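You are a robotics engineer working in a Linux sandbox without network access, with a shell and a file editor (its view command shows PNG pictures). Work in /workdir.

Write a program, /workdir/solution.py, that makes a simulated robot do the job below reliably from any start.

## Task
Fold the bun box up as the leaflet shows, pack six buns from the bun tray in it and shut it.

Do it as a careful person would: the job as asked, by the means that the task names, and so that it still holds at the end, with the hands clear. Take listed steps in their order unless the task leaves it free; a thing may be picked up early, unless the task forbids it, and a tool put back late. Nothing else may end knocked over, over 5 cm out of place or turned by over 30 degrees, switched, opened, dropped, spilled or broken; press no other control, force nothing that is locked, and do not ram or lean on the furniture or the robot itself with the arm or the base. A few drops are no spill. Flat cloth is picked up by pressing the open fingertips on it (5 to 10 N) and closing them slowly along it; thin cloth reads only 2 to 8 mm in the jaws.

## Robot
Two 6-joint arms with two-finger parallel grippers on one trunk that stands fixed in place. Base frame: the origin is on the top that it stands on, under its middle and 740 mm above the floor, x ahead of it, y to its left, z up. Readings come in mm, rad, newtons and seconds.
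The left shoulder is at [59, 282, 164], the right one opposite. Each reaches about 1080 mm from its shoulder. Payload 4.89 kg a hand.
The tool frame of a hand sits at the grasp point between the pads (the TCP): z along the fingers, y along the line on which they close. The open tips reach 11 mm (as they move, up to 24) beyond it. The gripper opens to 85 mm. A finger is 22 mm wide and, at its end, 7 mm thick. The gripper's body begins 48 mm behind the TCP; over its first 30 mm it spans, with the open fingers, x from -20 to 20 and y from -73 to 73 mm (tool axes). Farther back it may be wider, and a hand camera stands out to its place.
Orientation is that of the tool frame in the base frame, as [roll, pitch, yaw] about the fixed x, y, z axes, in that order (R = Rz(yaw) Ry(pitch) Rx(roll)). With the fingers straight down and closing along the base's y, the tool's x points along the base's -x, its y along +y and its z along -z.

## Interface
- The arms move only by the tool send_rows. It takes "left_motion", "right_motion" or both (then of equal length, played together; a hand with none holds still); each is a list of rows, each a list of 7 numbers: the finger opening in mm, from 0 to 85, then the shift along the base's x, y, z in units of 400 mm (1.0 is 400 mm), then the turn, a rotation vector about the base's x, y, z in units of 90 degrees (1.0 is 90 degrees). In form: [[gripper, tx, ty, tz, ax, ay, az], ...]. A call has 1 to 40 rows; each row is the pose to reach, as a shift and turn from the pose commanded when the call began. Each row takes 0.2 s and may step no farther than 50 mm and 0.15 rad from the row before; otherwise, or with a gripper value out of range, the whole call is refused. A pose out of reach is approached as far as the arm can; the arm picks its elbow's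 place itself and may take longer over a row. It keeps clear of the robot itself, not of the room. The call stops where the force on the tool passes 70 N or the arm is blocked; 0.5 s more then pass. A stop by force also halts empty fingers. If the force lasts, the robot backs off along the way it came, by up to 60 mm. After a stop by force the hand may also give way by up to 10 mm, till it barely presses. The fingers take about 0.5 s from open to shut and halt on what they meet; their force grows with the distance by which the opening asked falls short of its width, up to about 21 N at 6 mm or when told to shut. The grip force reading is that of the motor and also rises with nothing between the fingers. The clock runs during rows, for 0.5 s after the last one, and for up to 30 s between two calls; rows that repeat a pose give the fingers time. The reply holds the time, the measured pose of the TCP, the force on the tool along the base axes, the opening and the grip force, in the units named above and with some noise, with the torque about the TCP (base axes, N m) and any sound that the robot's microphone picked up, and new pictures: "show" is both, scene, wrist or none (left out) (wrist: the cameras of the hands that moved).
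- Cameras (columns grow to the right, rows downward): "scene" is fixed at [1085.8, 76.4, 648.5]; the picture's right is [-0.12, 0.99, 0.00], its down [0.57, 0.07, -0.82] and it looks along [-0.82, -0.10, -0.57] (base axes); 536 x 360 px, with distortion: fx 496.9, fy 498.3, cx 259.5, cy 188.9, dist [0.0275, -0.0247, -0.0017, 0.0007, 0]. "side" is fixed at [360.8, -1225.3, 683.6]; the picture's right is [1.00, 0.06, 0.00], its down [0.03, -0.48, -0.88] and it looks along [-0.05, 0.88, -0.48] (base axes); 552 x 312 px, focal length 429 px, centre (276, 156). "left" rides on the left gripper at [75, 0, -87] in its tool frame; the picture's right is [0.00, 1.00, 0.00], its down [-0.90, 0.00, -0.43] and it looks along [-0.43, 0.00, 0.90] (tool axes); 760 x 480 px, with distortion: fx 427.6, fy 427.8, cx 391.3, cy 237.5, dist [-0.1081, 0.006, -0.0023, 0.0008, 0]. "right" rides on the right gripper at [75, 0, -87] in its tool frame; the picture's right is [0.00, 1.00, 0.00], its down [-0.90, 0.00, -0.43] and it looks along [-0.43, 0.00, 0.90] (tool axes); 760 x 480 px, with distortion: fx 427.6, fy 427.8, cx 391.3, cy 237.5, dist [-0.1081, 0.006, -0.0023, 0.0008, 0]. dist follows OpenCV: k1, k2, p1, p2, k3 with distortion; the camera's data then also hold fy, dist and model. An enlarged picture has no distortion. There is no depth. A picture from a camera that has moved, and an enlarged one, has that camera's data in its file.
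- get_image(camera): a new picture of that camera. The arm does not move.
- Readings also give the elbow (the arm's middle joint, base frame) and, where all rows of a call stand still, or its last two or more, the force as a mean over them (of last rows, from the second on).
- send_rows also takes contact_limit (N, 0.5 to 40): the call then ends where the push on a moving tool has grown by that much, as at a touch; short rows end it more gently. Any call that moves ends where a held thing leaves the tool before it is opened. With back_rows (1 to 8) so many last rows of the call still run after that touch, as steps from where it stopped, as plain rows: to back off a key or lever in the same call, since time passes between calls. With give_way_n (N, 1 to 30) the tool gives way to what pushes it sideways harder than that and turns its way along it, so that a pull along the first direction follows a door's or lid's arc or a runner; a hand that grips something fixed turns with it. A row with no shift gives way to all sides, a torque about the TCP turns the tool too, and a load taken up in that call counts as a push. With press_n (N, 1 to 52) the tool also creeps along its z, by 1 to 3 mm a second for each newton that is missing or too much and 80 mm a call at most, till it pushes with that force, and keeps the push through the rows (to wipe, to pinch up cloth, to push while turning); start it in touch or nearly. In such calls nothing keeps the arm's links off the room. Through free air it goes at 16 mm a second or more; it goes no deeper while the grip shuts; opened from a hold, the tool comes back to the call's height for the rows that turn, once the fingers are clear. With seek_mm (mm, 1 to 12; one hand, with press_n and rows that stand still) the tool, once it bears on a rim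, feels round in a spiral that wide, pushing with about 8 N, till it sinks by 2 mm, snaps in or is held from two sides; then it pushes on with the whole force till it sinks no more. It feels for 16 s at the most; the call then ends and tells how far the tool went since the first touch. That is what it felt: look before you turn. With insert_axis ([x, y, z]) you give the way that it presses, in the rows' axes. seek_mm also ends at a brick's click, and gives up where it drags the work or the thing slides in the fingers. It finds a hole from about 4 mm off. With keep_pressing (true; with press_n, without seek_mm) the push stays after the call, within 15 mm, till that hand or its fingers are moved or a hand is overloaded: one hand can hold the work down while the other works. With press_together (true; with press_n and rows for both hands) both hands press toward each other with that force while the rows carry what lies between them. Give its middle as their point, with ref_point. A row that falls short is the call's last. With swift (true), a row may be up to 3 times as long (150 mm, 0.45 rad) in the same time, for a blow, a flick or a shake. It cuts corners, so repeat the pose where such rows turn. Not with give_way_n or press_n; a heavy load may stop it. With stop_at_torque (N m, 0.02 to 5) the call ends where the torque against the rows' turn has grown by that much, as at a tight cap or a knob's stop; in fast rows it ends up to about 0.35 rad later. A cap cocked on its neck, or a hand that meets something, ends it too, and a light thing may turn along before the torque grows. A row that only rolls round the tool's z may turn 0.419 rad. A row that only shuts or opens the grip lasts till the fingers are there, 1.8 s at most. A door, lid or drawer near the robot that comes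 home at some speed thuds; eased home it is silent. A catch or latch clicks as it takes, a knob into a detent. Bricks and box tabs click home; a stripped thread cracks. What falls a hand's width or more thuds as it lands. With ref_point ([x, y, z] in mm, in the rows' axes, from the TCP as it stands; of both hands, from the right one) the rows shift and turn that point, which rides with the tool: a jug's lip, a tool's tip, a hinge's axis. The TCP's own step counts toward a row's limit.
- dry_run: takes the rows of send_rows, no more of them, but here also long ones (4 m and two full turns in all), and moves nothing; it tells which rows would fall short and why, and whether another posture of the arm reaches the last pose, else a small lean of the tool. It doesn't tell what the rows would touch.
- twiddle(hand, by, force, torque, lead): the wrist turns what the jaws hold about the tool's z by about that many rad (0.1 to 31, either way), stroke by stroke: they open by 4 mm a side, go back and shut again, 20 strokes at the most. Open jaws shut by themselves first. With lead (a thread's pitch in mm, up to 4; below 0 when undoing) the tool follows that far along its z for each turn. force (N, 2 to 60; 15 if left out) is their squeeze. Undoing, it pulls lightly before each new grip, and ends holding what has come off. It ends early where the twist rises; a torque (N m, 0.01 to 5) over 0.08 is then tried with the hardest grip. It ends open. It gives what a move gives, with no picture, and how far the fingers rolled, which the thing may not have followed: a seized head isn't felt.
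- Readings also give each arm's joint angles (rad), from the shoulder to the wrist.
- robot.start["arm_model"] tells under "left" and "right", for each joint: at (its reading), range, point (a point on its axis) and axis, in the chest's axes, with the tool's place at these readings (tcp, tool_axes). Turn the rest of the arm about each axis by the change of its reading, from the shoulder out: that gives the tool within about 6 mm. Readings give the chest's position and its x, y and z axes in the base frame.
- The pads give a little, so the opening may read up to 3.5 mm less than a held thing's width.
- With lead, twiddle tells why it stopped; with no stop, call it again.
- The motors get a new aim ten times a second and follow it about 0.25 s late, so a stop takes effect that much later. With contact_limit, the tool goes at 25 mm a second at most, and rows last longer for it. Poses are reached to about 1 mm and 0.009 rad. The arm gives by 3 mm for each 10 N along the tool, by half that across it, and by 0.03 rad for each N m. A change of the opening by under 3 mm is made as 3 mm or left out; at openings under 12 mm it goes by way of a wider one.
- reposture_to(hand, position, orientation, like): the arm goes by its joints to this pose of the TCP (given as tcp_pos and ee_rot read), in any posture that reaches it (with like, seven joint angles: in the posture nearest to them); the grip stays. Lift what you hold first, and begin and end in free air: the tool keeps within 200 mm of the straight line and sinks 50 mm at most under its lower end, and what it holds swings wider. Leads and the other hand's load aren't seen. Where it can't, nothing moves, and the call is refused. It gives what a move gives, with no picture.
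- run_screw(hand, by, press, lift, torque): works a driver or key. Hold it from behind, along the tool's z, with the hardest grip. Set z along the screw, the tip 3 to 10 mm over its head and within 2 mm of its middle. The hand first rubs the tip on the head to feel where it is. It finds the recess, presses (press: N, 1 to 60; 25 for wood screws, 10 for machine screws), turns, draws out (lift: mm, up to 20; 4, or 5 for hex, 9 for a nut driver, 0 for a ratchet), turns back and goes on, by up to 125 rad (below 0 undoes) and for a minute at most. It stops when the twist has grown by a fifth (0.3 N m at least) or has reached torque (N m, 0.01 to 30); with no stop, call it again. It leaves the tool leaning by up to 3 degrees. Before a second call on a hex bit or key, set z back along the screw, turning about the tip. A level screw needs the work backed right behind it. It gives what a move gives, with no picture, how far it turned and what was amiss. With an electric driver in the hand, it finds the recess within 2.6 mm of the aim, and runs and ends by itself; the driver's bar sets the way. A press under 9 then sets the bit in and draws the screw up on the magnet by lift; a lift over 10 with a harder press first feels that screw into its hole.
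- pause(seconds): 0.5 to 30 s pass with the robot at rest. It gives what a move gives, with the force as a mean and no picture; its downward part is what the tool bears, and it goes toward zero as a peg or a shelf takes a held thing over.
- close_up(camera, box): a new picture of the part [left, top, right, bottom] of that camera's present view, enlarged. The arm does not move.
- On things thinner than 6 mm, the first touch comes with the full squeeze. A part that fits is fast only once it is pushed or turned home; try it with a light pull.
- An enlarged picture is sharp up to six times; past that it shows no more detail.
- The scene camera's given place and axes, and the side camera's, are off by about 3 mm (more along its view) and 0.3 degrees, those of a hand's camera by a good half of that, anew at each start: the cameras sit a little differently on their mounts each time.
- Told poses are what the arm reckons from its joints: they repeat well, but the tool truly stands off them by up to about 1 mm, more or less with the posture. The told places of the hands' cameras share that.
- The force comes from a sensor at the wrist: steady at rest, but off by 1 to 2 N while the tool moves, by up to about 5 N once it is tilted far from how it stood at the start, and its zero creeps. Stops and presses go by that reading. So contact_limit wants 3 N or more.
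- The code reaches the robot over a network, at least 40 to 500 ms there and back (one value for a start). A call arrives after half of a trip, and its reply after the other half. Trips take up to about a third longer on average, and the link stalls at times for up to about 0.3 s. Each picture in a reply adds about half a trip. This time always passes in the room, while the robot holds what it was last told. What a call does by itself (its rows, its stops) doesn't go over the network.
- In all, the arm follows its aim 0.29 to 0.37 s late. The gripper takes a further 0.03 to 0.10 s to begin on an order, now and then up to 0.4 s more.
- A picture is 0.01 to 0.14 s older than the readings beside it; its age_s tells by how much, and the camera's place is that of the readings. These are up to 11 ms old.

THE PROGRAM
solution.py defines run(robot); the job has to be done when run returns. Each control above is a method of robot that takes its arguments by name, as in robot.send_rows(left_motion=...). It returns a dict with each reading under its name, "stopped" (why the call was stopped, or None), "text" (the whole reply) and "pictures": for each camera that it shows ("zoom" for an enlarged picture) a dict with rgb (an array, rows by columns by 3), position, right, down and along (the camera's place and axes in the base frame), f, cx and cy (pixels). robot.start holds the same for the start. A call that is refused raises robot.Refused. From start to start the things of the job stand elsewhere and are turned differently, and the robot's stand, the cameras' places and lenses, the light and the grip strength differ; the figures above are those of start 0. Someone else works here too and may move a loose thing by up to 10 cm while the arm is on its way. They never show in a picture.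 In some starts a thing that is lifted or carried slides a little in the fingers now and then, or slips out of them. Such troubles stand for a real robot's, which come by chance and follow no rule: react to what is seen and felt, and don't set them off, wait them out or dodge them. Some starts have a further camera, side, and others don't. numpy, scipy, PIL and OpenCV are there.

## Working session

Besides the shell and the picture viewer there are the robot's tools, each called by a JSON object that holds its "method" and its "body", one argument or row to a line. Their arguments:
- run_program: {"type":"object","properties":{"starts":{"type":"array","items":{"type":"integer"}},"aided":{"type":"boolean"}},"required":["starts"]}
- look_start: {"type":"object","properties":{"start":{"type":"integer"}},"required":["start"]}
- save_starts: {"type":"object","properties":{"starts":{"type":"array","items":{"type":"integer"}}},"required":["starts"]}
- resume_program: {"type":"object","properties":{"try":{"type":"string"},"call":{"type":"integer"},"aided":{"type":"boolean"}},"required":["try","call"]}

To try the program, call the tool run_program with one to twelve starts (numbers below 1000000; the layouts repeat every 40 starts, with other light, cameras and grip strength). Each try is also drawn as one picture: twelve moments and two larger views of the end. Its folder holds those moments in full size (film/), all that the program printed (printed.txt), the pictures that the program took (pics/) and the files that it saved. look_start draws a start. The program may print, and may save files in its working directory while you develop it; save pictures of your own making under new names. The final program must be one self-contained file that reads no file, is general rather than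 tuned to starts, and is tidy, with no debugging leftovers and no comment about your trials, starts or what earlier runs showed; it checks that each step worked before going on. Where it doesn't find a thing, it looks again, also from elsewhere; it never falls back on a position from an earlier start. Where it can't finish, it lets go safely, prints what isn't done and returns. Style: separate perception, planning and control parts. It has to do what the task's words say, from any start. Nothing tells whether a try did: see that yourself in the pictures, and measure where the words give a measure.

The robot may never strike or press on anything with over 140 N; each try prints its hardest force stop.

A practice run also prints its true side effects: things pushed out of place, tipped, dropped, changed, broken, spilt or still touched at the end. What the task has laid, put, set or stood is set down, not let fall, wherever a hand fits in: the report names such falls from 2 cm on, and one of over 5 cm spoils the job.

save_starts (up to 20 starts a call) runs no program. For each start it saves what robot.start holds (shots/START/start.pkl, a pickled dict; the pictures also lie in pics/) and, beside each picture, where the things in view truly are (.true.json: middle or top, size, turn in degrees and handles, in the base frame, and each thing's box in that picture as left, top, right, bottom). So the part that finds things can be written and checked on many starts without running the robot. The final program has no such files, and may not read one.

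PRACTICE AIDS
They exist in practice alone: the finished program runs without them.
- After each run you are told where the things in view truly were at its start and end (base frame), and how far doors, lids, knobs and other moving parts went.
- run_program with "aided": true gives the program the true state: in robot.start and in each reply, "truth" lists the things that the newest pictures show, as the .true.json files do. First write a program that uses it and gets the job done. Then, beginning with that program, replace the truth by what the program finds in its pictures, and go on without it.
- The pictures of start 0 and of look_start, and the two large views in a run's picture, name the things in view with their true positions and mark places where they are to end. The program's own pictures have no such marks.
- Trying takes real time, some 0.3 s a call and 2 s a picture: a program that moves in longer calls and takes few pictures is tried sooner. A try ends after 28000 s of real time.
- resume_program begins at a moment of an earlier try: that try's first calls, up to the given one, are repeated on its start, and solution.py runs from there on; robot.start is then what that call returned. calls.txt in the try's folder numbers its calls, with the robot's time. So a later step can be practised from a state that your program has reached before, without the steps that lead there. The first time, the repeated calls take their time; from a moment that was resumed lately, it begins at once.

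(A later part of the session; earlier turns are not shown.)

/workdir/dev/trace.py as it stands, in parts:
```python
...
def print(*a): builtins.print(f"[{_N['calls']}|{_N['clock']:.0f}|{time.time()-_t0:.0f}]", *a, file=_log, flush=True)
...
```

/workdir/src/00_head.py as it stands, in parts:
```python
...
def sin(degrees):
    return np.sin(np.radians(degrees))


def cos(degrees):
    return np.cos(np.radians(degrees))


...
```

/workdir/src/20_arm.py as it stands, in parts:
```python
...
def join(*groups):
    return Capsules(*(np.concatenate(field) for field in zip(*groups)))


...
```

View /workdir/runs/063_start317/film.png

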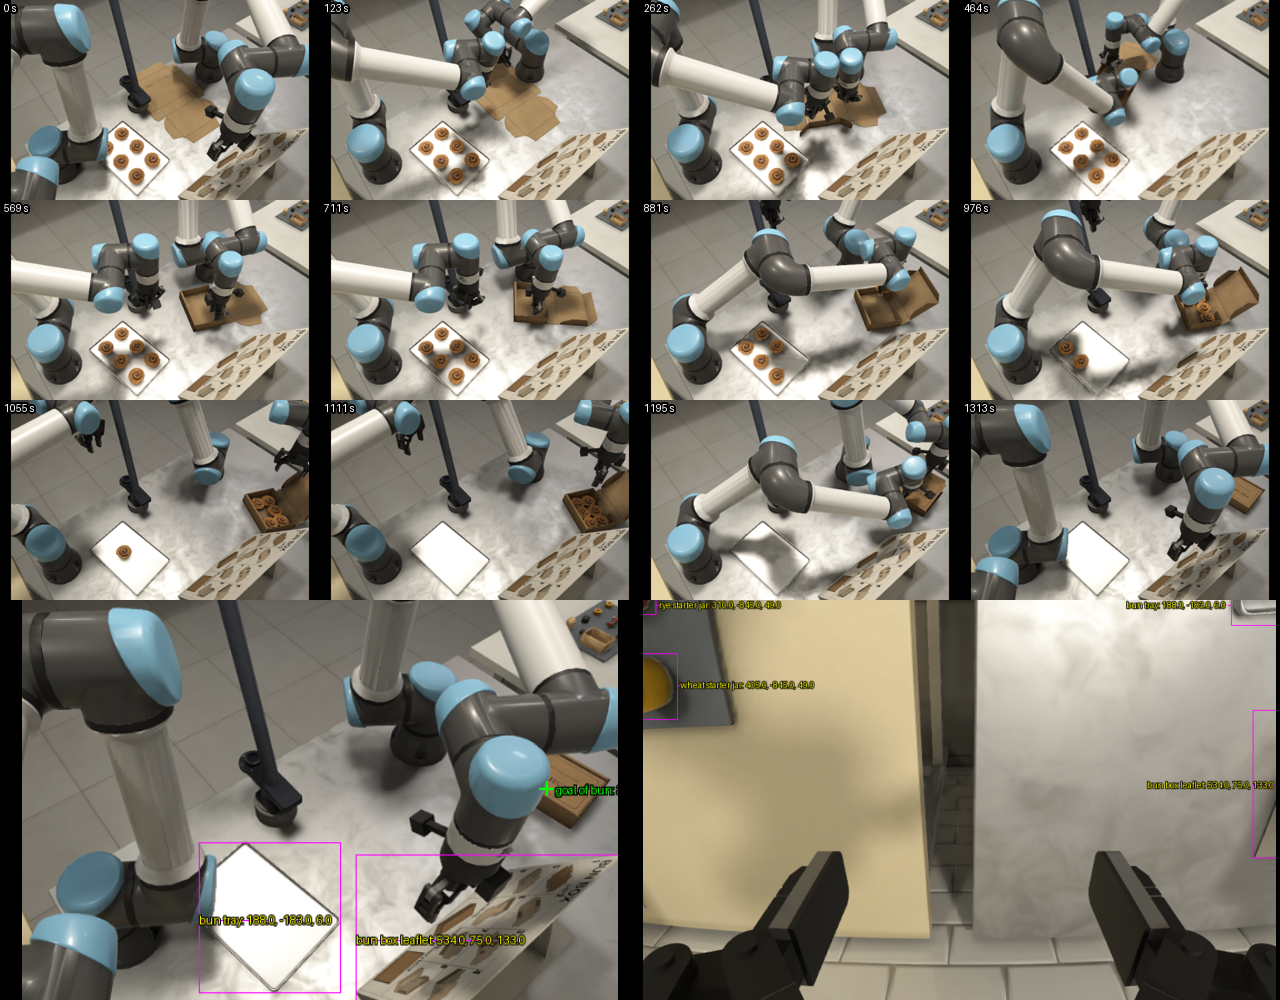

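```bash
cd /workdir && cat src/40_room.py src/44_plan.py
```

```text
# ---------------------------------------------------------------- planning: the room

TABLE_DEPTH = 890
ARMS_APART = 8
MAP_STEP = 3
PASSING_OUT, PASSING_HEIGHTS = (280, 310, 340, 420, 520, 620), (150, 210, 280, 350)


def grown(group, by):
    return group._replace(r=group.r + by)


def middle_of(group):
    return Capsules((2 * group.a + group.b) / 3, (group.a + 2 * group.b) / 3, group.r)


def lying(spot, group):
    return Capsules(to_world(spot, group.a), to_world(spot, group.b), group.r)


def rectangle_distance(spot, points, middle, half):
    beyond = abs(to_local(spot, points)[..., :2] - middle) - half
    return norm(np.maximum(beyond, 0)) + np.minimum(beyond.max(-1), 0)


def leaflet_distance(spot, points):
    return rectangle_distance(spot, points, (0, 100), (LEAFLET_HALF_WIDTH, 100))


def box_capsules(folds):
    """The edges and diagonals of the panels that stand off the table, in the box frame."""
    items = [((0, 0, -50), (0, 0, -50), 0)]
    for name, frame in panel_frames(folds).items():
        corners = on_panel(frame, PANELS[name].outline)
        if corners[:, 2].max() > 8 and name != 'rim':
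            items += [(corners[i - 1], corners[i], 2) for i in range(len(corners))]
            items += [(corners[i], corners[i + 2], 2) for i in range(2)]
    return capsules(*items)


def box_points(*shapes):
    """Points along the box's edges in each of these shapes, in the box frame."""
    points = np.vstack([on_panel(frame, np.vstack([along_outline(PANELS[name].outline, 35)[0],
                                                   PANELS[name].outline]))
                        for folds in shapes for name, frame in panel_frames(folds).items()])
    return points[np.unique(np.round(points / (12, 12, 45) + (0, 0, 0.4)), axis=0,
                            return_index=True)[1]]


def bun_capsule(bun):
    return capsules((bun + 10 * UP, bun + 10 * UP, BUN_RADIUS + 3))


class Caution:
    """What an arm keeps free round the robot's body and the other arm; more after a refusal."""

    def __init__(self):
        self.forget()

    def forget(self):
        extra = KEPT_FREE[:, None] + ARMS_APART / 2 + np.zeros(len(KEPT_FREE))
        extra[:HAND + 1, HAND + 1] += 16
        self.to_body, self.to_arm = 0, np.float32(extra + extra.T)

    def learn(self, blocked):
        if 'other arm' not in str(blocked):
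            self.to_body += 8
            return
        margins = distances(*blocked.bodies) - self.to_arm
        margins[HAND + 1:, HAND + 1:] = np.inf
        more = np.where(margins < margins.min() + 10, np.maximum(margins, 0) + 14, 0)
        self.to_arm += np.maximum(more, more.T)

    def between(self, one, two):
        """The margin between two arms; `two` may hold several poses."""
        return (distances(one, two) - np.tile(self.to_arm, len(two.r) // len(ARM_RADII))).min((-1, -2))


class Room:
    """What the arms and the box have to keep clear of. A margin below 0 is too close."""

    def __init__(self, edge, leaflet, tray, buns, caution, home=None):
        """`home` is the leaflet's own place, which is kept free while it stands elsewhere."""
        self.edge, self.leaflet, self.tray, self.buns = edge, leaflet, tray, buns
        self.caution, self.home = caution, leaflet if home is None else home
        across = LEAFLET_HALF_WIDTH - 10
        self.board = lying(leaflet, capsules(*[(*on_leaflet([(-across, v), (across, v)]), 42)
                                               for v in np.linspace(20, LEAFLET_LENGTH - 15, 6)]))
        self.free = self.free_maps()
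        self.swings = dict.fromkeys(HANDS, (-180, 180))
        self.swings = {hand: self.swing_range(hand) for hand in HANDS}

    def having(self, **changes):
        return Room(**{'edge': self.edge, 'leaflet': self.leaflet, 'tray': self.tray,
                       'buns': self.buns, 'caution': self.caution, 'home': self.home, **changes})

    def swing_range(self, hand):
        """How far an arm can swing to each side before the room stops it."""
        stances = np.array([[[(SIDE[hand] * -10 + way * bearing, out, height, 0, 0, 0)
                              for bearing in range(0, 160, 2)]
                             for out, height in itertools.product(PASSING_OUT, PASSING_HEIGHTS)]
                            for way in (-1, 1)], float)
        arm = Arm(hand, posed(hand, stances, 0))
        passed = arm.swing[np.minimum.accumulate(self.arm_margin(arm), -1) > 0]
        return passed.min(initial=0), passed.max(initial=0)

    def keep_within(self, room):
        """Lets the arms swing only as far as they could in another room as well."""
        self.swings = {hand: np.clip(self.swings[hand], *room.swings[hand]) for hand in HANDS}

    def inside(self, points):
        """How far points lie in from the table's front edge."""
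        return to_local(self.edge, points)[..., 1]

    def things(self, but=None):
        """The tray, the buns and the leaflet, as what a hand may not touch; but for one of them.

        The fingers that take a bun stay above the tray's rim.
        """
        things = [bun_capsule(bun) for bun in self.buns if bun is not but]
        if but is None or but is self.board:
            rim = vec(*(TRAY_HALF - 4), 6) * [(1, 1, 1), (1, -1, 1), (-1, -1, 1), (-1, 1, 1)]
            things.append(lying(self.tray, capsules(*[(rim[i - 1], rim[i], 11) for i in range(4)])))
        return join(*things, *[self.board] * (but is not self.board))

    def leaflet_margin(self, body):
        """How far the shoulder and the upper arm are from the leaflet and the room behind it."""
        up = body.b[..., 1, :] - body.a[..., 1, :]
        points = [body.a[..., 0, :], body.b[..., 0, :], body.a[..., 1, :] + up / 6,
                  body.a[..., 1, :] + up / 3]
        x, y, z = np.moveaxis(to_local(self.leaflet, points), -1, 0)
        outside = np.stack([z * sin(LEAFLET_LEAN) - y * cos(LEAFLET_LEAN),
                            abs(x) - LEAFLET_HALF_WIDTH,
                            y * sin(LEAFLET_LEAN) + z * cos(LEAFLET_LEAN) - LEAFLET_LENGTH], -1)
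        return (norm(np.maximum(outside, 0)) + np.minimum(outside.max(-1), 0)).min(0) - 62

    def arm_margin(self, arm, things=None):
        body = arm.body
        depth = np.maximum(self.inside(body.a), self.inside(body.b)) + body.r
        height = (np.minimum(body.a[..., 2], body.b[..., 2]) - body.r)[..., WRIST:FINGERS]
        fixed = join(grown(MAST, 10), grown(PEDESTAL[other(arm.hand)], 20))
        low, high = self.swings[arm.hand]
        return np.minimum.reduce([
            8 * np.minimum(arm.swing - low, high - arm.swing) + 10,
            arm.own_margin() - 6 - self.caution.to_body / 2,
            clearance(some(body, slice(2, None)), fixed) - self.caution.to_body,
            clearance(middle_of(some(body, [WRIST - 1])), MAST) - 56 - self.caution.to_body,
            TABLE_DEPTH - 15 - depth.max(-1), height.min(-1), self.leaflet_margin(body),
            clearance(some(body, slice(2, HAND)), self.board),
            clearance(some(body, slice(HAND, None)), things or self.things())])

    def free_maps(self):
        """From above: the margin of card that lies flat, stands as a wall, or stands higher.

        Flat card slides under the robot's feet.
        """
        at = table_grid(0, MAP_STEP)
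        flat = np.minimum.reduce([
            rectangle_distance(self.tray, at, 0, TRAY_HALF) - 8, TABLE_DEPTH - 20 - self.inside(at),
            leaflet_distance(self.leaflet, at) - 25, leaflet_distance(self.home, at) - 25])
        base = np.minimum(*(norm(at[..., :2] - shoulder[:2]) for shoulder in SHOULDER.values()))
        wall = np.minimum.reduce([flat, norm(at) - 60, norm(at + 60 * X) - 70, base - 88])
        return np.stack([flat, wall, np.minimum(wall, base - 215)])

    def box_margin(self, spots, points):
        """The margin of the box's points at each of the spots."""
        at = (points[:, 0] + 1j * points[:, 1]) * np.exp(1j * np.radians(spots[:, 2:]))
        cells = [np.clip(np.int_((part + spots[:, i:i + 1] - TABLE_LOW[i]) / MAP_STEP),
                         0, self.free.shape[1 + i] - 1) for i, part in enumerate((at.real, at.imag))]
        return self.free[(np.digitize(points[:, 2], (5, 90)), *cells)].min(1)

    def support(self, spots, points):
        """How far the outermost of these points of the box frame lies inside the table's edge."""
        at = dot(yaw_matrix(spots[:, 2])[:, None], np.asarray(points, float)[..., None, :])
        return self.inside(at + (spots * (1, 1, 0))[:, None]).min(-1)
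# ---------------------------------------------------------------- planning: where the box goes

Task = namedtuple('Task', 'name hands')
State = namedtuple('State', 'spot folds stages')  # within a stage, the tasks may come in any order
Choice = namedtuple('Choice', 'cost step spot hand work hold')
Carry = namedtuple('Carry', 'hand grip path')
Turn = namedtuple('Turn', 'carries choice then')

STEADY = [(0, -10, 0), (0, 50, 0)]  # the box's weight bears between these points


def tight(margin):
    """The cost of a narrow margin."""
    return 4 * np.maximum(20 - margin, 0)


def rows_of(pose, index):
    return Pose(*(field[index] for field in pose))


def arm_rows(arm, index):
    return Capsules(arm.body.a[index], arm.body.b[index], arm.body.r)


def each_placed(spots, pose):
    """Like placed, but with poses of their own for each spot."""
    M = yaw_matrix(spots[:, 2])[:, None]
    return Pose(dot(M, pose.p[..., None, :]) + (spots * (1, 1, 0))[:, None], M @ pose.R, pose.gap)


def work_margin(room, spots, hand, work):
    """The margin of one arm that goes one way, with the box at each of the spots."""
    margin = room.support(spots, work.bears) - 12
    if work.touch:
        finger, edge = (room.support(spots, [point]) for point in work.touch)
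        margin = np.minimum(margin, 4 * np.maximum(finger - 4, -8 - np.maximum(finger, edge)))
    for part in (slice(2), slice(2, None)):
        open_ = np.flatnonzero(margin > 0)
        if len(open_):
            arm = Arm(hand, placed(spots[open_], rows_of(work.poses, part)))
            margin[open_] = np.minimum(margin[open_], room.arm_margin(arm).min(1))
    return margin


def with_holds(room, step, hand, spots, options, spare, random, tries=2500):
    """Pairs options (spot, work, margin) with ways for the other hand to hold the box."""
    s, w, margin = options
    each = max(1, tries // len(s))
    o, h = np.array([(i, k) for i in range(len(s))
                     for k in random.permutation(step.pairs[w[i]])[:each]], int).reshape(-1, 2).T
    holder = Arm(other(hand), each_placed(spots[s[o]], rows_of(step.holding, h)))
    bears = np.array([hold.bears[0] for hold in step.holds])[h, None]
    margin = np.minimum.reduce([margin[o], room.arm_margin(holder).min(1),
                                room.support(spots[s[o]], bears) - 25])
    worker = Arm(hand, each_placed(spots[s], stack([step.works[k].poses for k in w])))
    first = step.works[0].alone
    for i, j in [(first, 0)] + [(i, -1) for i in range(first, worker.roll.shape[1])]:
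        left = np.flatnonzero(margin > spare)
        apart = room.caution.between(arm_rows(worker, (o[left], i)), arm_rows(holder, (left, j)))
        margin[left] = np.minimum(margin[left], apart)
    return [(s[o[k]], w[o[k]], margin[k], step.holds[h[k]]) for k in np.flatnonzero(margin > spare)]


def choose(room, step, hand, spots, costs, spare, random):
    """The cheapest way for a hand to do a step with the box at one of the spots, or None."""
    place = room.box_margin(spots, step.points)
    usable = np.flatnonzero(place > spare - 5)
    options = [(s, w, margin, None) for w, work in enumerate(step.works) if len(usable)
               for s, margin in zip(usable, work_margin(room, spots[usable], hand, work))
               if margin > spare]
    if options and step.holds:
        columns = [np.array(column) for column in list(zip(*options))[:3]]
        options = with_holds(room, step, hand, spots, columns, spare, random)
    choices = []
    for s, w, margin, hold in options:
        cost = costs[s] + step.works[w].cost + tight(min(margin, place[s] + 10))
        if hold:
            cost += hold.cost + step.works[w].beside(hold) / 2
        choices.append(Choice(cost, step, spots[s], hand, step.works[w], hold))
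    return cheapest(choices)


def cheapest(choices):
    return min(filter(None, choices), key=lambda choice: choice.cost, default=None)


class Moves:
    """The spots that the box can be slid to from where it lies, and the way to each."""

    CELL = vec(25, 25, 5)

    def __init__(self, room, spot, folds):
        self.room, self.grips = room, grips_of(folds)
        turns = np.arange(-36, 36) if folds else [0]
        cells = np.stack(np.meshgrid(np.arange(-20, 21), np.arange(-20, 21), turns), -1).reshape(-1, 3)
        spots, home = spot + cells * self.CELL, ~cells.any(1)
        margin = np.minimum(room.support(spots, STEADY) - 40, 700 - norm(spots[:, :2]))
        margin[margin > -20] = np.minimum(margin[margin > -20],
                                          room.box_margin(spots[margin > -20], box_points(folds)))
        keep = (margin > min(0, margin[home][0] - 1)) | home
        self.spots, self.margin = spots[keep], np.maximum(margin[keep], 1)
        self.links = self.link(cells[keep])
        self.costs = np.where(home[keep], 0, np.inf)
        self.near = np.isfinite(self.spread(self.costs, self.margin)[0])
        self.legs = {}

    def link(self, cells):
        """The pairs of neighbouring cells, and how far they lie apart."""
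        cells = cells - cells.min(0) + 1
        number = np.full(cells.max(0) + 2, -1)
        number[tuple(cells.T)] = np.arange(len(cells))
        if number.shape[2] > 3:
            number[..., 0], number[..., -1] = number[..., -2], number[..., 1]
        links = []
        for way in itertools.product((-1, 0, 1), repeat=3):
            ahead = number[tuple((cells + way).T)]
            there = np.flatnonzero(ahead >= 0)
            links.append((there, ahead[there], 0 * there + norm(self.CELL * way * (1, 1, 3)) / 4))
        return [np.concatenate(column) for column in zip(*links)]

    def spread(self, costs, margin):
        """The least cost of each spot from starts with these costs, and the spot before it."""
        one, two, length = self.links
        free, starts, count = margin[two] > 0, np.flatnonzero(np.isfinite(costs)), len(costs)
        weights = np.r_[length[free] * (1 + tight(margin[two[free]]) / 40), costs[starts] + 100]
        graph = csr_matrix((weights, (np.r_[one[free], 0 * starts + count], np.r_[two[free], starts])),
                           (count + 1,) * 2)
        return [found[:count] for found in dijkstra(graph, indices=count, return_predecessors=True)]

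    def extend(self, leans):
        """Adds the spots that one more leg reaches, with a grip that leans so. Gives the new ones."""
        before, legs = self.costs.copy(), dict(self.legs)
        taken = np.flatnonzero(np.isfinite(before))
        for hand, grip in itertools.product(HANDS, self.grips):
            if grip.lean not in leans:
                continue
            starts, margin = before + grip.cost, self.margin * self.near
            arm = Arm(hand, placed(self.spots[taken], grip.poses))
            starts[taken[self.room.arm_margin(arm).min(1) < 0]] = np.inf
            if np.isinf(starts).all():
                continue
            arm = Arm(hand, placed(self.spots[self.near], grip.down))
            margin[self.near] = np.minimum(margin[self.near], self.room.arm_margin(arm))
            costs, previous = self.spread(starts, margin)
            better = np.flatnonzero(costs < self.costs)
            self.costs[better] = costs[better]
            self.legs.update(dict.fromkeys(better, (hand, grip, previous, legs)))
        new = np.flatnonzero(np.isinf(before) & np.isfinite(self.costs))
        return new[np.argsort(self.costs[new])]

    def samples(self, random, best):
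        """Batches of ever costlier spots, for as long as they may beat the best choice so far."""
        for leans in ([0], [0, -25, 25], [0, -25, 25]):
            order = self.extend(leans)
            order = order[random.random(len(order)) < 250 / np.arange(1, len(order) + 1) ** 0.8]
            for part in np.array_split(order, 1 + len(order) // 150):
                if len(part) and not (best() and best().cost < self.costs[part[0]] + 40):
                    yield part
            if best():
                return

    def carries(self, spot):
        found, legs, index = [], self.legs, norm(self.spots - spot).argmin()
        while index in legs:
            hand, grip, previous, legs = legs[index]
            path = [index]
            while previous[path[0]] < len(previous):
                path.insert(0, previous[path[0]])
            found, index = [Carry(hand, grip, self.spots[path])] + found, path[0]
        return found


def without(stages, name, hand):
    """The stages that are left once a hand has done all it can of the tasks of this name."""
    first = tuple(task for task in stages[0] if task.name != name or hand not in task.hands)
    return (first,) * bool(first) + stages[1:]


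def cell_of(spot):
    return round(spot[0]), round(spot[1]), round(spot[2]) % 360


class Planner:
    """Finds the order of the tasks, the spot and the hands for each, and the carries between them."""

    def __init__(self, room, tried, random):
        self.room, self.tried, self.random = room, tried, random
        self.dead_ends = set()

    def options(self, state):
        """Each step that may come next, with a hand to do it."""
        steps = {name: make_step(name, state.folds) for name in dict(state.stages[0])}
        for name, step in steps.items():
            for i, work in enumerate(step.works):
                work.cost += 30 * self.tried[name, i]
        return [(steps[name], hand) for name, hand in
                sorted({(task.name, hand) for task in state.stages[0] for hand in task.hands})]

    def best_at(self, state, options, spots, costs, spare):
        choices = []
        for step, hand in options:
            left = without(state.stages, step.name, hand)
            allowed = [(left, cell_of(spot)) not in self.dead_ends for spot in spots]
            choices.append(choose(self.room, step, hand, spots[allowed], costs[allowed], spare, self.random))
        return cheapest(choices)

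    def next_turn(self, state):
        """The cheapest turn from a state. If there is none, notes a dead end."""
        options, carries = self.options(state), []
        best = self.best_at(state, options, state.spot[None], vec(0), 0)
        if not best or best.cost > 120:
            moves = Moves(self.room, state.spot, state.folds)
            for part in moves.samples(self.random, lambda: best):
                choice = self.best_at(state, options, moves.spots[part], moves.costs[part], 5)
                if choice and (not best or choice.cost < best.cost):
                    best, carries = choice, moves.carries(choice.spot)
            if not best:
                self.dead_ends |= {(state.stages, cell_of(spot))
                                   for spot in moves.spots[np.isfinite(moves.costs)]}
                return None
        return Turn(carries, best, State(best.spot, best.step.after,
                                         without(state.stages, best.step.name, best.hand)))

    def plan(self, start):
        """The turns that do the whole job; where there is no room for that, as many as there is for."""
        turns, longest, setbacks = [], [], 0
        while setbacks < 8:
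            state = turns[-1].then if turns else start
            if not state.stages:
                break
            if following := self.next_turn(state):
                turns = turns + [following]
                longest = max(longest, turns, key=len)
            else:
                turns, setbacks = turns[:-1], setbacks + (1 if turns else 4)
        return longest if setbacks >= 8 else turns


def still_fits(room, spot, choice, random):
    step = choice.step.only(choice.work, choice.hold)
    return bool(choose(room, step, choice.hand, spot[None], [0], -5, random))


def leaflet_aside(room):
    """Where the leaflet leaves the nearer shoulder free to swing, and by how much more it then can."""
    hand = min(HANDS, key=lambda hand: norm(SHOULDER[hand][:2] - room.leaflet[:2]))
    away = -np.sign(to_local(room.leaflet, SHOULDER[hand])[0]) * heading(room.leaflet[2])
    spots = [room.leaflet + shift * away for shift in (60, 85, 110, 135, 160)]
    gains = [np.ptp(room.having(leaflet=spot).swings[hand]) - np.ptp(room.swings[hand]) for spot in spots]
    enough = next(spot for spot, gain in zip(spots, gains) if gain > max(gains) - 3)
    return enough + 20 * away, max(gains)


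def plan_leaflet_grips(room, things, goal, tried):
    """Hands and grips with which to slide the leaflet to a goal, the best first."""
    options, rooms = [], (room, room.having(leaflet=goal))
    for hand, slant in itertools.product(HANDS, (-45, -35, -20, 0, 20, 35, 45)):
        grips = [LeafletGrip(slant, *way)
                 for way in itertools.product(range(-195, 196, 15), (0, 10, 17, 24, 31), (1, -1))]
        poses = stack([grip.poses for grip in grips])
        margins = np.minimum(*(each.arm_margin(Arm(hand, placed(each.leaflet, poses)), things).min(1)
                               for each in rooms))
        costs = np.where(margins > -10, tight(margins + 5) + [grip.cost for grip in grips], np.inf)
        options.append((costs.min() + 20 * tried['leaflet', slant], hand, grips[costs.argmin()]))
    return [option[1:] for option in sorted(options, key=lambda option: option[0]) if option[0] < np.inf]


def plan_bun_grip(room, things, hand, bun, roll=0):
    """The best poses over and round a bun for a hand whose last joint stands at `roll`, or None."""
    poses = [around_bun(bun, tool_axes(DOWN, heading(yaw)))._replace(gap=gap)
             for yaw in range(0, 360, 15) for gap in (70, 60)]
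    both = stack([stack([hover(pose, 125), pose]) for pose in poses])
    arm = Arm(hand, both)
    margin = room.arm_margin(arm, things).min(1)
    costs = tight(margin) - 2 * both.gap[:, 1] + abs(arm.roll[:, 1] - roll) / 10
    costs[margin < 0] = np.inf
    return rows_of(both, costs.argmin()) if costs.min() < np.inf else None


def plan_looks(room, things, now, point):
    """Hands and poses from which a hand's camera looks down on a point, the best first."""
    options = []
    for hand in HANDS:
        Rs = [tool_axes(DOWN, heading(yaw)) for yaw in range(0, 360, 30)]
        aside = [(distance, distance * heading(way)) for distance in (0, 60, 120, 180)
                 for way in range(0, 360, 45 if distance else 360)]
        poses = stack([Pose(vec(*point[:2], 240 + distance / 2) + shift + 45 * R[:, 0], R, 85)
                       for distance, shift in aside for R in Rs])
        arm = Arm(hand, poses)
        costs = (np.repeat([distance for distance, _ in aside], len(Rs)) + norm(poses.p - now[hand].p) / 10
                 + abs(arm.roll - stance_of(hand, now[hand])[5]) / 6)
        costs[room.arm_margin(arm, things) < 15] = np.inf
        options += [(costs[i], hand, rows_of(poses, i)) for i in np.argsort(costs)[:1] if costs[i] < np.inf]
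    return [option[1:] for option in sorted(options, key=lambda option: option[0])]
```

```bash
cd /workdir && ./lg 063_start280 232 262 'lock_front|snap|press|bear|feel|Try|PLAN|fit' | cut -c1-200; for s in 280 299; do grep -h "EDGE" runs/063_start$s/log.txt; done; ./lg 063_start293 372 400 | cut -c1-260
```

```text
232 look28 fit [239.7 -182.7 82.1] share 0.89 sd 1.8 ERR [-0.3 0.3 0.1] tilt 0 0.2s {r be: 85.2,l fe: 86.8,r side: 88.8,l be: 87.3,l side: 87.3}
232 look28 fit [239.8 -182.7 82.1] share 0.72 sd 1.8 ERR [-0.2 0.3 0.1] tilt 0 0.2s {r be: 85.2,l fe: 86.8,r side: 88.8,l be: 87.3,l side: 87.3}
232 PLAN front right cost 19 lean 0 (array([6.9,41.9,24.9]),24) [237.9 -183.3 82.7]
241 look29 fit [241.1 -183. 82.2] share 0.84 sd 1.8 ERR [1.1 0. 0.2] tilt 0 0.2s {r be: 85.2,l be: 87.3,r side: 88.8,l side: 87.3,r fe: 86.9,l fe: 86.8}
243 press l 5 [6.9 41.9 28.] F [-2.9,8.2,39.3] g 0.0 20.9 
246 feel_table r 8 [-15.2 -194.8 21.3] F [-0.7,-0.9,0.4] O[-3,8,42] g 0.0 25.3 
247 bear_on_edge r 10 [-15.1 -190.6 21.5] F [-0.4,-0.7,0.4] O[-3,8,42] g 0.0 25.3 r6: TOUCH 
248 bear_on_edge r 4 [-15.1 -190.5 21.9] F [8.4,-1.7,0.3] O[-3,8,42] g 0.0 24.5 
249 lock_front r 14 [-15.6 -157.2 95.1] F [-0.3,-0.9,-0.4] O[-3,8,42] g 0.0 25.4 
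250 lock_front r 22 [-14.6 -35.2 86.5] F [-0.1,-0.5,0.6] O[-3,7,41] g 0.0 24.3 
251 lock_front r 6 [-14.9 -58.6 83.3] F [-1.4,-0.7,0.4] O[-3,7,41] g 46.5 0.1 
252 lock_front r 21 [-14.6 -62. 28.7] F [-0.9,-0.3,0.8] O[-3,7,41] g 37.5 0.0 
253 snap_in r 7 [-14.8 -71.3 28.3] F [-1.2,-0.6,0.4] O[-3,6,41] g 0.0 22.5 
254 snap_in r 3 [-14.3 -74.3 29.5] F [-0.9,-0.7,0.0] O[-3,6,41] g 0.0 21.8 
255 grip r 3 [-14.2 -74.4 29.6] F [-1.1,-0.6,0.0] O[-3,6,41] g 24.8 0.0 
256 lift r 4 [-14.5 -74. 94.9] F [-0.6,-0.7,-0.3] O[-3,6,41] g 24.8 0.0 
258 press r 5 [-15.1 -75.6 53.] F [-0.5,-0.7,0.8] O[-2,6,41] g 0.0 24.6 
259 press r 5 [-15.2 -75.3 26.8] F [-2.2,-1.3,3.8] O[-2,5,41] g 0.0 24.7 
260 press r 5 [-15.2 -75.4 26.5] F [-5.9,-2.6,18.8] O[-2,5,41] g 0.0 20.8 
260 Trying again: the front wall did not lock.
[11|9|58] EDGE [ 307.  -306.3   45.1] 153.6 4.3s
[11|9|58] EDGE [ 306.9 -307.4   44.9] 188.2 5.4s
374 look43 fit [230.6 -286.6 16.9] share 0.85 sd 2.1 ERR [-0.4 -0.6 -0.1] tilt 0 0.3s {r wing: 92.7,r be: 84.9,lid flap: 53.6,l be: 89.9,r side: 90.2}
374 look43 fit [230.4 -286.8 16.9] share 0.72 sd 2.2 ERR [-0.6 -0.8 -0.1] tilt 0 0.4s {r wing: 92.7,r be: 84.9,lid flap: 53.6,l be: 89.9,r side: 90.2}
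374 rather 0.98
374 CARRY left Pinch 0 [230.2 -285.6 16.6] [30.2 -185.6 -58.4]
376 travel r 19 [-380.4 257.3 219.8] F [0.3,-0.5,0.5] g 0.0 17.0 
378 travel l 10 [98.8 -0.5 124.3] F [-0.4,0.8,-0.1] g 36.0 0.0 
381 look44 fit [227.1 -287.3 16.8] share 0.95 sd 2.8 ERR [-3.9 -1.3 -0.2] tilt 0 0.3s {r side: 90.2,r fe: 89.6,r be: 84.9,wall top: 84.2,inner wall: 95.0,front wall: 89.5,l be: 89.9}
382 lower l 5 [99.4 -0.2 60.4] F [-0.7,0.7,-0.1] g 36.0 0.1 
383 grip l 3 [99.3 -0.2 60.6] F [-0.6,0.7,0.1] g 3.1 15.9 
384 carry l 25 [76.2 46.8 60.9] F [7.9,7.3,1.2] g 9.9 20.7 r6: the held thing left the tool 
385 carry l 22 [69.4 52.5 61.] F [22.7,16.2,4.1] g 14.3 13.4 r5: the held thing left the tool 
386 carry l 21 [68.1 56.5 61.6] F [18.7,13.6,2.8] g 13.6 21.2 r4: the force on the tool passed its limit at 80 N (the readings are from after the stop) 
386 Trying again: the left hand: r4: the force on the tool passed its limit at 80 N (the readings are from after the stop); the commanded pose is now the measured one.
387 grip l 3 [70.4 57.8 61.8] F [-0.3,0.7,0.2] g 25.7 0.0 
388 lift l 4 [60.2 54.6 128.4] F [0.0,0.7,0.1] g 25.7 0.0 
391 look45 fit [205.3 -271.8 30.] share 0.89 sd 2.8 ERR [-2.7 -2.8 1.] tilt 0 0.3s {r side: 91.5,r be: 84.8,wall top: 84.2,inner wall: 94.9,front wall: 89.5,back wall: 1.5,l be: 89.7,l side: 91.5}
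391 PLANNED 4 True cost 857 31s
391 CARRY left Pinch 0 [205.3 -271.8 30.] [255.3 -296.8 20.]
393 travel l 7 [99.3 0.4 125.2] F [-0.5,0.4,-0.3] g 35.6 0.0 
396 look46 fit [204.2 -270.3 29.5] share 0.92 sd 2.9 ERR [-3.8 -1.3 0.5] tilt 0 0.3s {r side: 91.5,r fe: 89.6,r be: 84.7,wall top: 84.2,inner wall: 94.9,front wall: 89.5,back wall: 1.5,l be: 89.7}
397 lower l 5 [98.6 -0.7 59.6] F [-0.2,0.2,0.2] g 35.6 0.1 
398 grip l 3 [98.6 -0.7 59.8] F [-0.1,0.3,0.5] g 2.8 16.7 
399 carry l 6 [129.6 -64.3 60.4] F [-0.3,0.6,-0.1] g 2.8 16.1 
400 grip l 3 [129.4 -64.4 60.4] F [-0.2,0.5,0.2] g 36.0 0.1 
```

```bash
cd /workdir && cat src/10_box.py | head -50; cat > tmp/fr.py <<'E'
import re,glob,sys
for d in sorted(glob.glob('/workdir/runs/058*')+glob.glob('/workdir/runs/06[3-9]*')+glob.glob('/workdir/runs/055*')):
    try: L=open(d+'/log.txt').read().split('\n')
    except: continue
    cur=None
    for l in L:
        m=re.match(r'\[(\d+)\|.*?\] +(.*)',l)
        if not m: continue
        t=m[2]
        if t.startswith('PLAN '):
            cur=t.split(' cost')[0][5:] if sys.argv[1] in t else None; s=[]
        if cur is None: continue
        if 'ERR' in t and not s: err=re.search(r'ERR (\[.*?\])',t)[1]
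        g=re.match(r'\w+/(feel_table|bear_on_edge|lock_front|swing) (\w) (\d+) \[(.*?)\] F \[(.*?)\]',t)
        if g:
            p=[float(x) for x in g[4].split()]; F=[float(x) for x in g[5].split(',')]
            k=0 if 'wall' in cur or 'wing' in cur else 1
            s.append(f"{g[1][0]}{g[3]}:{p[k]:.0f},{p[2]:.1f}/{(F[0]**2+F[1]**2)**.5:.0f},{F[2]:.0f}{'T' if 'TOUCH' in t else ''}")
            if g[1] in('lock_front','swing'):
                print(d[-12:],m[1],cur,f'{p[1-k]:.0f}',' '.join(s)); cur=None
E
python3 tmp/fr.py front
```

```text
# ---------------------------------------------------------------- model: the things of the job

# The box frame lies under the middle of the box's floor, with y toward the lid. A panel turns up
# about the line that lies `hinge` along `out` in the flat blank.
Panel = namedtuple('Panel', 'parent out hinge outline')

CARD = 3
BUN_RADIUS, BUN_LEVEL = 26, 23  # of its body, and the height at which it shows widest
TRAY_HALF = vec(100, 145)
TRAY_PLACES = np.array([(x, y, 0) for x in (-45, 45) for y in (-90, 0, 90)], float)
LEAFLET_HALF_WIDTH, LEAFLET_LENGTH, LEAFLET_LEAN = 210, 300, 28
SIDES = {'left': -1, 'right': 1}
ENDS = {'front': -1, 'back': 1}


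def symmetric(*half):
    return np.array(half + tuple((-x, y) for x, y in half[::-1]), float)


def blank_panels():
    panels = {
        'floor': Panel(None, Y, 0, symmetric((99, -74), (99, 74))),
        'front': Panel('floor', -Y, 74, symmetric((99, -125), (99, -74))),
        'rim': Panel('front', -Y, 125, symmetric((97, -132), (97, -125))),
        'inner': Panel('rim', -Y, 132, symmetric((94.5, -179.5), (97, -132))),
        'back': Panel('floor', Y, 74, symmetric((99, 74), (99, 124.5))),
        'lid': Panel('back', Y, 124.5, symmetric((95.5, 124.5), (95.5, 263))),
        'flap': Panel('lid', Y, 263, symmetric((90, 263), (78.5, 305.5))),
    }
    for side, sx in SIDES.items():
        panels[f'{side} wall'] = Panel('floor', sx * X, 99, vec(sx, 1) * vec(
            (99, -71), (150.5, -71), (150.5, 71), (99, 71)))
        panels[f'{side} wing'] = Panel('lid', sx * X, 95, vec(sx, 1) * vec(
            (95, 130), (120, 147), (138.5, 177), (138.5, 240), (95, 257)))
        for end, sy in ENDS.items():
            panels[f'{side} {end} ear'] = Panel(f'{side} wall', sy * Y, 71, vec(sx, sy) * vec(
                (103, 71), (149, 71), (149, 113), (138, 129.5), (103, 129.5)))
    return panels


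PANELS = blank_panels()


def panel_frames(folds):
    """For each panel, the turn and shift that take it from the flat blank to its place."""
    frames = {}
    for name, (parent, out, hinge, _) in PANELS.items():
        R, t = frames.get(parent, (np.eye(3), np.zeros(3)))
        if folds.get(name):
            own, pivot = turn(np.cross(out, UP), folds[name]), out * hinge + UP * CARD / 2
055_start200 218 front left 15 f7:-194,20.9/0,0 b10:-186,21.9/2,0T b4:-185,21.5/8,0 l14:-154,95.6/4,1
055_start202 161 front left 15 f7:-194,21.9/0,1 b10:-192,21.7/0,1T b4:-189,21.0/0,1 b3:-188,21.1/1,1T b4:-187,22.5/8,0 l14:-155,96.4/2,0
055_start203 216 front right -0 f7:-195,21.3/1,0 b10:-186,22.0/1,0T b4:-186,21.3/7,1 l14:-154,95.9/4,1
055_start210 210 front right -14 f7:-194,23.7/0,0T b10:-187,23.9/1,-0T b18:-190,24.0/1,1 b5:-186,23.8/6,1 l14:-154,97.5/1,-0
055_start212 231 front right -14 f7:-194,23.9/0,-0T b10:-186,23.9/1,-0T b18:-189,23.8/1,0 b5:-184,23.8/5,-1 b3:-184,23.9/2,-1T b18:-187,24.1/1,0 b5:-184,24.1/10,0 l14:-151,97.4/2,-2
055_start220 231 front right 0 f7:-194,24.0/1,0T b10:-184,24.0/2,0T b18:-187,23.8/1,0 b5:-183,24.3/6,-0 l14:-151,98.4/2,-1
058_start241 291 front right -15 f7:-194,23.9/1,1T b10:-185,24.4/2,0T b18:-188,24.0/1,1 b5:-184,24.0/5,2 l14:-152,97.5/2,0
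058_start244 235 front right -1 f7:-195,24.4/1,1T b11:-185,24.3/2,0T b18:-189,25.0/0,0 b5:-184,24.6/6,-1 b3:-183,24.6/1,0T b18:-186,24.2/0,0 b5:-183,24.2/7,0 l14:-150,97.9/2,-1
058_start247 247 front right -15 f7:-194,21.5/0,-0 b10:-187,22.1/1,-1T b4:-187,21.5/9,-0 l14:-155,96.1/4,-0
058_start249 265 front right -15 f7:-194,23.9/1,-0T b11:-185,23.9/1,-0T b18:-188,23.9/1,-0 b5:-184,24.0/8,0 l14:-152,98.0/0,-2
058_start254 225 front right -14 f7:-194,24.2/0,0T b10:-185,24.1/2,-1T b18:-188,24.3/1,-0 b5:-184,24.3/9,1 l14:-151,98.4/2,-1
058_start256 264 front right -0 f7:-194,22.2/1,0 b10:-186,21.8/2,-0T b4:-185,21.7/9,-0 l14:-153,96.1/4,1
058_start261 211 front left 15 f7:-195,22.3/1,1 b10:-185,21.8/2,1T b4:-185,22.8/9,1 l14:-153,96.0/4,2
058_start270 187 front left 15 f7:-194,23.7/1,1T b10:-187,24.1/2,-1T b18:-189,23.7/0,0 b5:-186,23.7/8,-0 l14:-154,97.1/2,-1
063_start280 249 front right -16 f8:-195,21.3/1,0 b10:-191,21.5/1,0T b4:-190,21.9/9,0 l14:-157,95.1/1,-0
063_start280 282 front right -15 f7:-194,21.7/1,0 b10:-186,22.6/2,0T b4:-186,21.4/8,1 l14:-154,95.4/4,1
063_start283 280 front right -0 f7:-194,23.8/0,1T b10:-185,24.3/2,1T b18:-188,24.0/0,2 b5:-185,24.1/6,2 l14:-152,97.0/2,-1
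063_start285 275 front right -15 f7:-194,21.0/0,0 b10:-186,21.2/1,0T b4:-185,22.4/8,-1 l14:-153,95.8/4,-0
063_start290 246 front left 15 f8:-195,24.0/1,0T b11:-185,24.3/3,-0T b18:-187,24.1/1,1 b5:-183,24.6/9,-0 l14:-151,97.7/3,-3
063_start291 267 front right -15 f7:-194,23.8/1,-1T b10:-187,24.2/2,-1T b18:-189,23.7/1,1 b5:-186,23.9/8,2 l14:-153,97.6/2,-2
063_start293 299 front right 15 f7:-194,21.7/1,1 b10:-185,22.0/2,1T b4:-184,21.5/8,1 l14:-152,95.6/2,1
063_start295 268 front right -0 f7:-195,21.7/1,0 b10:-185,22.0/2,-0T b4:-184,21.5/9,0 l14:-152,95.4/4,1
063_start299 239 front left -15 f7:-195,21.4/1,-0 b10:-191,21.6/1,0T b4:-191,21.9/8,-0 l14:-158,95.8/1,-0
063_start299 272 front left -15 f7:-195,21.0/0,0 b10:-192,21.8/1,-0T b4:-192,21.5/7,-0 l14:-159,95.0/0,-1
063_start299 305 front left -15 f8:-195,21.1/0,-1 b10:-190,20.9/1,-0T b4:-190,22.5/8,-0 l14:-157,96.2/0,-1
063_start299 340 front left -15 f7:-195,21.6/1,-0 b10:-192,22.3/0,-0T b4:-189,21.6/1,2 b3:-187,21.9/0,2T b4:-187,21.9/7,3 l14:-156,95.1/4,2
063_start300 249 front right -0 f8:-194,23.6/1,1T b10:-186,23.9/2,0T b18:-189,23.4/1,0 b5:-185,24.1/7,0 l14:-153,96.7/3,-1
063_start303 189 front right -15 f7:-194,23.8/1,1T b10:-186,24.0/2,0T b18:-189,23.9/1,1 b5:-186,24.2/8,0 l14:-153,97.6/1,-2
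063_start308 242 front right 15 f7:-194,23.9/0,0T b10:-187,24.5/2,0T b18:-190,24.0/1,3 b5:-186,23.9/8,3 l14:-154,97.6/2,-1
063_start317 266 front right -0 f7:-194,24.2/1,0T b10:-186,24.4/1,1T b18:-188,24.1/1,0 b5:-185,24.3/7,1 l14:-153,98.1/1,-2
```

```bash
cd /workdir && cat > tmp/fr2.py <<'E'
import re,glob,sys,ast,numpy as np
for d in sorted(glob.glob('/workdir/runs/058*')+glob.glob('/workdir/runs/06[3-9]*')+glob.glob('/workdir/runs/055*')):
    try: L=open(d+'/log.txt').read().split('\n')
    except: continue
    cur=None
    for l in L:
        m=re.match(r'\[(\d+)\|.*?\] +(.*)',l)
        if not m: continue
        t=m[2]
        if t.startswith('STATE'): S=ast.literal_eval(t[6:])
        if t.startswith('PLAN '): cur=t.split(' cost')[0][5:] if 'front' in t and 'ear' not in t else None
        if cur is None: continue
        if ' fit ' in t: spot=np.array([float(x) for x in re.search(r'fit \[(.*?)\]',t)[1].split()]); e=re.search(r'ERR \[(.*?)\]',t); err=np.array([float(x) for x in e[1].split()]) if e else np.zeros(3)
        g=re.match(r'\w+/(bear_on_edge) (\w) (\d+) \[(.*?)\] F \[(.*?)\]',t)
        if g:
            p=np.array([float(x) for x in g[4].split()])
            R=lambda a:np.array([[np.cos(np.radians(a)),-np.sin(np.radians(a))],[np.sin(np.radians(a)),np.cos(np.radians(a))]])
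            edge=np.array(S['room'][0]); w=spot[:2]+R(spot[2])@p[:2]
            tr=spot-err; loc=R(-tr[2])@(w-tr[:2])
            ins=max((R(-edge[2])@(w+R(spot[2])@np.array([a,b])-edge[:2]))[1] for a in(-11,11) for b in (-7,7))
            print(d[-12:],m[1],cur,'true local',loc.round(1),'z',p[2],'finger inside',round(ins,1),'rel',round(spot[2]-edge[2])); cur=None
E
python3 tmp/fr2.py
```

```text
055_start200 216 front left true local [  17.1 -186.7] z 21.9 finger inside -72.5 rel 32
055_start202 157 front left true local [  14.4 -191.1] z 21.7 finger inside -93.8 rel 7
055_start203 214 front right true local [  -4.1 -186.8] z 22.0 finger inside -55.3 rel -362
055_start210 207 front right true local [ -13.9 -186.8] z 23.9 finger inside 384.0 rel -87
055_start212 225 front right true local [ -16.5 -188.8] z 23.9 finger inside 389.1 rel -87
055_start220 228 front right true local [   0.4 -186.2] z 24.0 finger inside 515.6 rel 201
058_start241 288 front right true local [ -11.4 -185.4] z 24.4 finger inside 313.2 rel 201
058_start244 229 front right true local [   0.5 -185.4] z 24.3 finger inside 305.6 rel 181
058_start247 245 front right true local [ -14.2 -186.5] z 22.1 finger inside -9.1 rel 12
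058_start249 262 front right true local [ -14.7 -186.9] z 23.9 finger inside 391.7 rel -89
058_start254 222 front right true local [ -12.4 -187.1] z 24.1 finger inside 370.9 rel -87
058_start256 262 front right true local [   2.  -187.1] z 21.8 finger inside -64.3 rel 24
058_start261 209 front left true local [  13.4 -185.8] z 21.8 finger inside -45.2 rel 19
058_start270 184 front left true local [  14.1 -186.8] z 24.1 finger inside 33.7 rel 23
063_start280 247 front right true local [ -14.3 -191.7] z 21.5 finger inside -15.2 rel 37
063_start280 280 front right true local [ -14.3 -187.2] z 22.6 finger inside -10.4 rel 38
063_start283 277 front right true local [   2.  -186.9] z 24.3 finger inside 32.1 rel -3
063_start285 273 front right true local [ -12.5 -186.8] z 21.2 finger inside -43.8 rel 35
063_start290 243 front left true local [  17.1 -186.3] z 24.3 finger inside 66.3 rel 7
063_start291 264 front right true local [ -15.5 -187.9] z 24.2 finger inside 401.1 rel -90
063_start293 297 front right true local [  11.1 -186.3] z 22.0 finger inside -40.3 rel -3
063_start295 266 front right true local [  -2.  -186.8] z 22.0 finger inside -60.9 rel 26
063_start299 237 front left true local [ -14.4 -192.5] z 21.6 finger inside -12.0 rel 66
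063_start299 270 front left true local [ -13.3 -192.8] z 21.8 finger inside -10.4 rel 66
063_start299 303 front left true local [ -15.8 -193.3] z 20.9 finger inside -12.8 rel 66
063_start299 336 front left true local [ -14.3 -192.1] z 22.3 finger inside -11.0 rel 66
063_start300 246 front right true local [-1.000e-01 -1.861e+02] z 23.9 finger inside 511.9 rel 201
063_start303 186 front right true local [ -12.3 -186.3] z 24.0 finger inside 60.0 rel 10
063_start308 239 front right true local [  14.9 -187.4] z 24.5 finger inside 30.3 rel -8
063_start317 263 front right true local [   2.2 -186.7] z 24.4 finger inside 306.2 rel 82
```

```bash
cd /workdir && cat src/20_arm.py | head -80; cat tmp/sl.py; ls runs/063_start293 | head -80 | tr '\n' ' '
```

```text
# ---------------------------------------------------------------- model: the arms

Pose = namedtuple('Pose', 'p R gap')
Capsules = namedtuple('Capsules', 'a b r')

SIDE = {'left': 1, 'right': -1}
SHOULDER = {hand: vec(60, 420 * side, 164) for hand, side in SIDE.items()}
UPPER_ARM, FOREARM, WRIST_OFFSET, WRIST_LINK, WRIST_TO_TCP = 425, 392.2, 133.3, 100, 242
CAMERA_TILT = 25.5

# The capsules of an arm: shoulder, upper arm, elbow, forearm, two wrist links, and from HAND on
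# the hand's body, palm, camera, two knuckles and, from FINGERS on, two fingers.
ARM_RADII = vec(66, 52, 58, 42, 48, 41, 40, 22, 21, 11, 11, 11, 11)
KEPT_FREE = vec(21, 24, 42, 12, 17, 0, 4, 0, 0, 0, 0, 0, 0)  # by the controller, between the arms
WRIST, HAND, FINGERS = 4, 6, 11


def capsules(*items):
    a, b, r = zip(*items)
    return Capsules(np.array(a, float), np.array(b, float), np.array(r, float))


def join(*groups):
    return Capsules(*(np.concatenate(field) for field in zip(*groups)))


def some(group, index):
    return Capsules(group.a[..., index, :], group.b[..., index, :], group.r[index])


MAST = capsules(((25, 0, 20), (-200, 0, 900), 22), ((0, 0, 0), (0, 0, 25), 50),
                ((15, 0, 70), (-90, 0, 70), 35))
PEDESTAL = {hand: capsules((at - 164 * UP, at, 76)) for hand, at in SHOULDER.items()}


def distances(one, two):
    """From each capsule of one group to each of another; both may come in batches."""
    a, u, b, v = (np.asarray(part, np.float32)
                  for part in (one.a, one.b - one.a, two.a, two.b - two.a))

    def pairs(p, q):
        return np.tensordot(p, q, (-1, -1)) if q.ndim == 2 else p @ q.swapaxes(-1, -2)

    uu, vv = dot(u, u)[..., None] + 1e-3, dot(v, v)[..., None, :] + 1e-3
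    uv, uw = pairs(u, v), dot(u, a)[..., None] - pairs(u, b)
    vw = pairs(a, v) - dot(v, b)[..., None, :]
    ww = dot(a, a)[..., None] + dot(b, b)[..., None, :] - 2 * pairs(a, b)
    s = np.clip((uv * vw - vv * uw) / (1.00001 * uu * vv - uv * uv), 0, 1)
    t = np.clip((uv * s + vw) / vv, 0, 1)
    s = np.clip((uv * t - uw) / uu, 0, 1)
    apart = np.sqrt(abs(ww + s * (s * uu + 2 * (uw - t * uv)) + t * (t * vv - 2 * vw)))
    return apart - np.float32(one.r[:, None] + two.r)


def clearance(one, two):
    return distances(one, two).min((-1, -2))


def tip_reach(gap):
    """How far the fingertips stand out beyond the TCP at this opening."""
    return 24 + 57.15 * (np.sqrt(1 - (np.asarray(gap) / 114.3 - 0.0924) ** 2) - 0.9957)


def tool_axes(along, closing):
    z = unit(along)
    y = unit(closing - z * dot(closing, z))
    return np.column_stack([np.cross(y, z), y, z])


def tip_at(point, R, gap=0):
    return Pose(point - R[:, 2] * tip_reach(gap), R, gap)


def shifted(pose, by):
    return pose._replace(p=pose.p + by)


def stack(poses):
    return Pose(*(np.array(field, float) for field in zip(*poses)))

import sys
exec(open('/workdir/tmp/L.py').read())
sys.path.insert(0,'/workdir/tmp')
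from mont import mont
# usage: sl.py out.png scale file:cam ...
ims=[];labs=[]
for a in sys.argv[3:]:
    f,c=a.split(':');r,n=f.split('@')
    V,D=look(f'/workdir/runs/{r}/look{int(n):03d}.pkl')
    for v in V:
        if v.name[0] in c: ims.append(v.rgb[...,::-1].copy());labs.append(f'{r[4:]}@{n} {v.name}')
mont(ims,sys.argv[1],2,float(sys.argv[2]),labs)
calls.txt film film.png log.txt look001.pkl look002.pkl look003.pkl look004.pkl look005.pkl look006.pkl look007.pkl look008.pkl look009.pkl look010.pkl look011.pkl look012.pkl look013.pkl look014.pkl look015.pkl look016.pkl look017.pkl look018.pkl look019.pkl look020.pkl look021.pkl look022.pkl look023.pkl look024.pkl look025.pkl look026.pkl look027.pkl look028.pkl look029.pkl look030.pkl look031.pkl look032.pkl look033.pkl look034.pkl look035.pkl look036.pkl look037.pkl look038.pkl look039.pkl look040.pkl look041.pkl look042.pkl look043.pkl look044.pkl look045.pkl look046.pkl look047.pkl look048.pkl look049.pkl look050.pkl look051.pkl look052.pkl look053.pkl look054.pkl look055.pkl look056.pkl look057.pkl look058.pkl look059.pkl look060.pkl look061.pkl look062.pkl look063.pkl look064.pkl look065.pkl look066.pkl look067.pkl look068.pkl look069.pkl look070.pkl look071.pkl look072.pkl pics printed.txt solution.py 
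```

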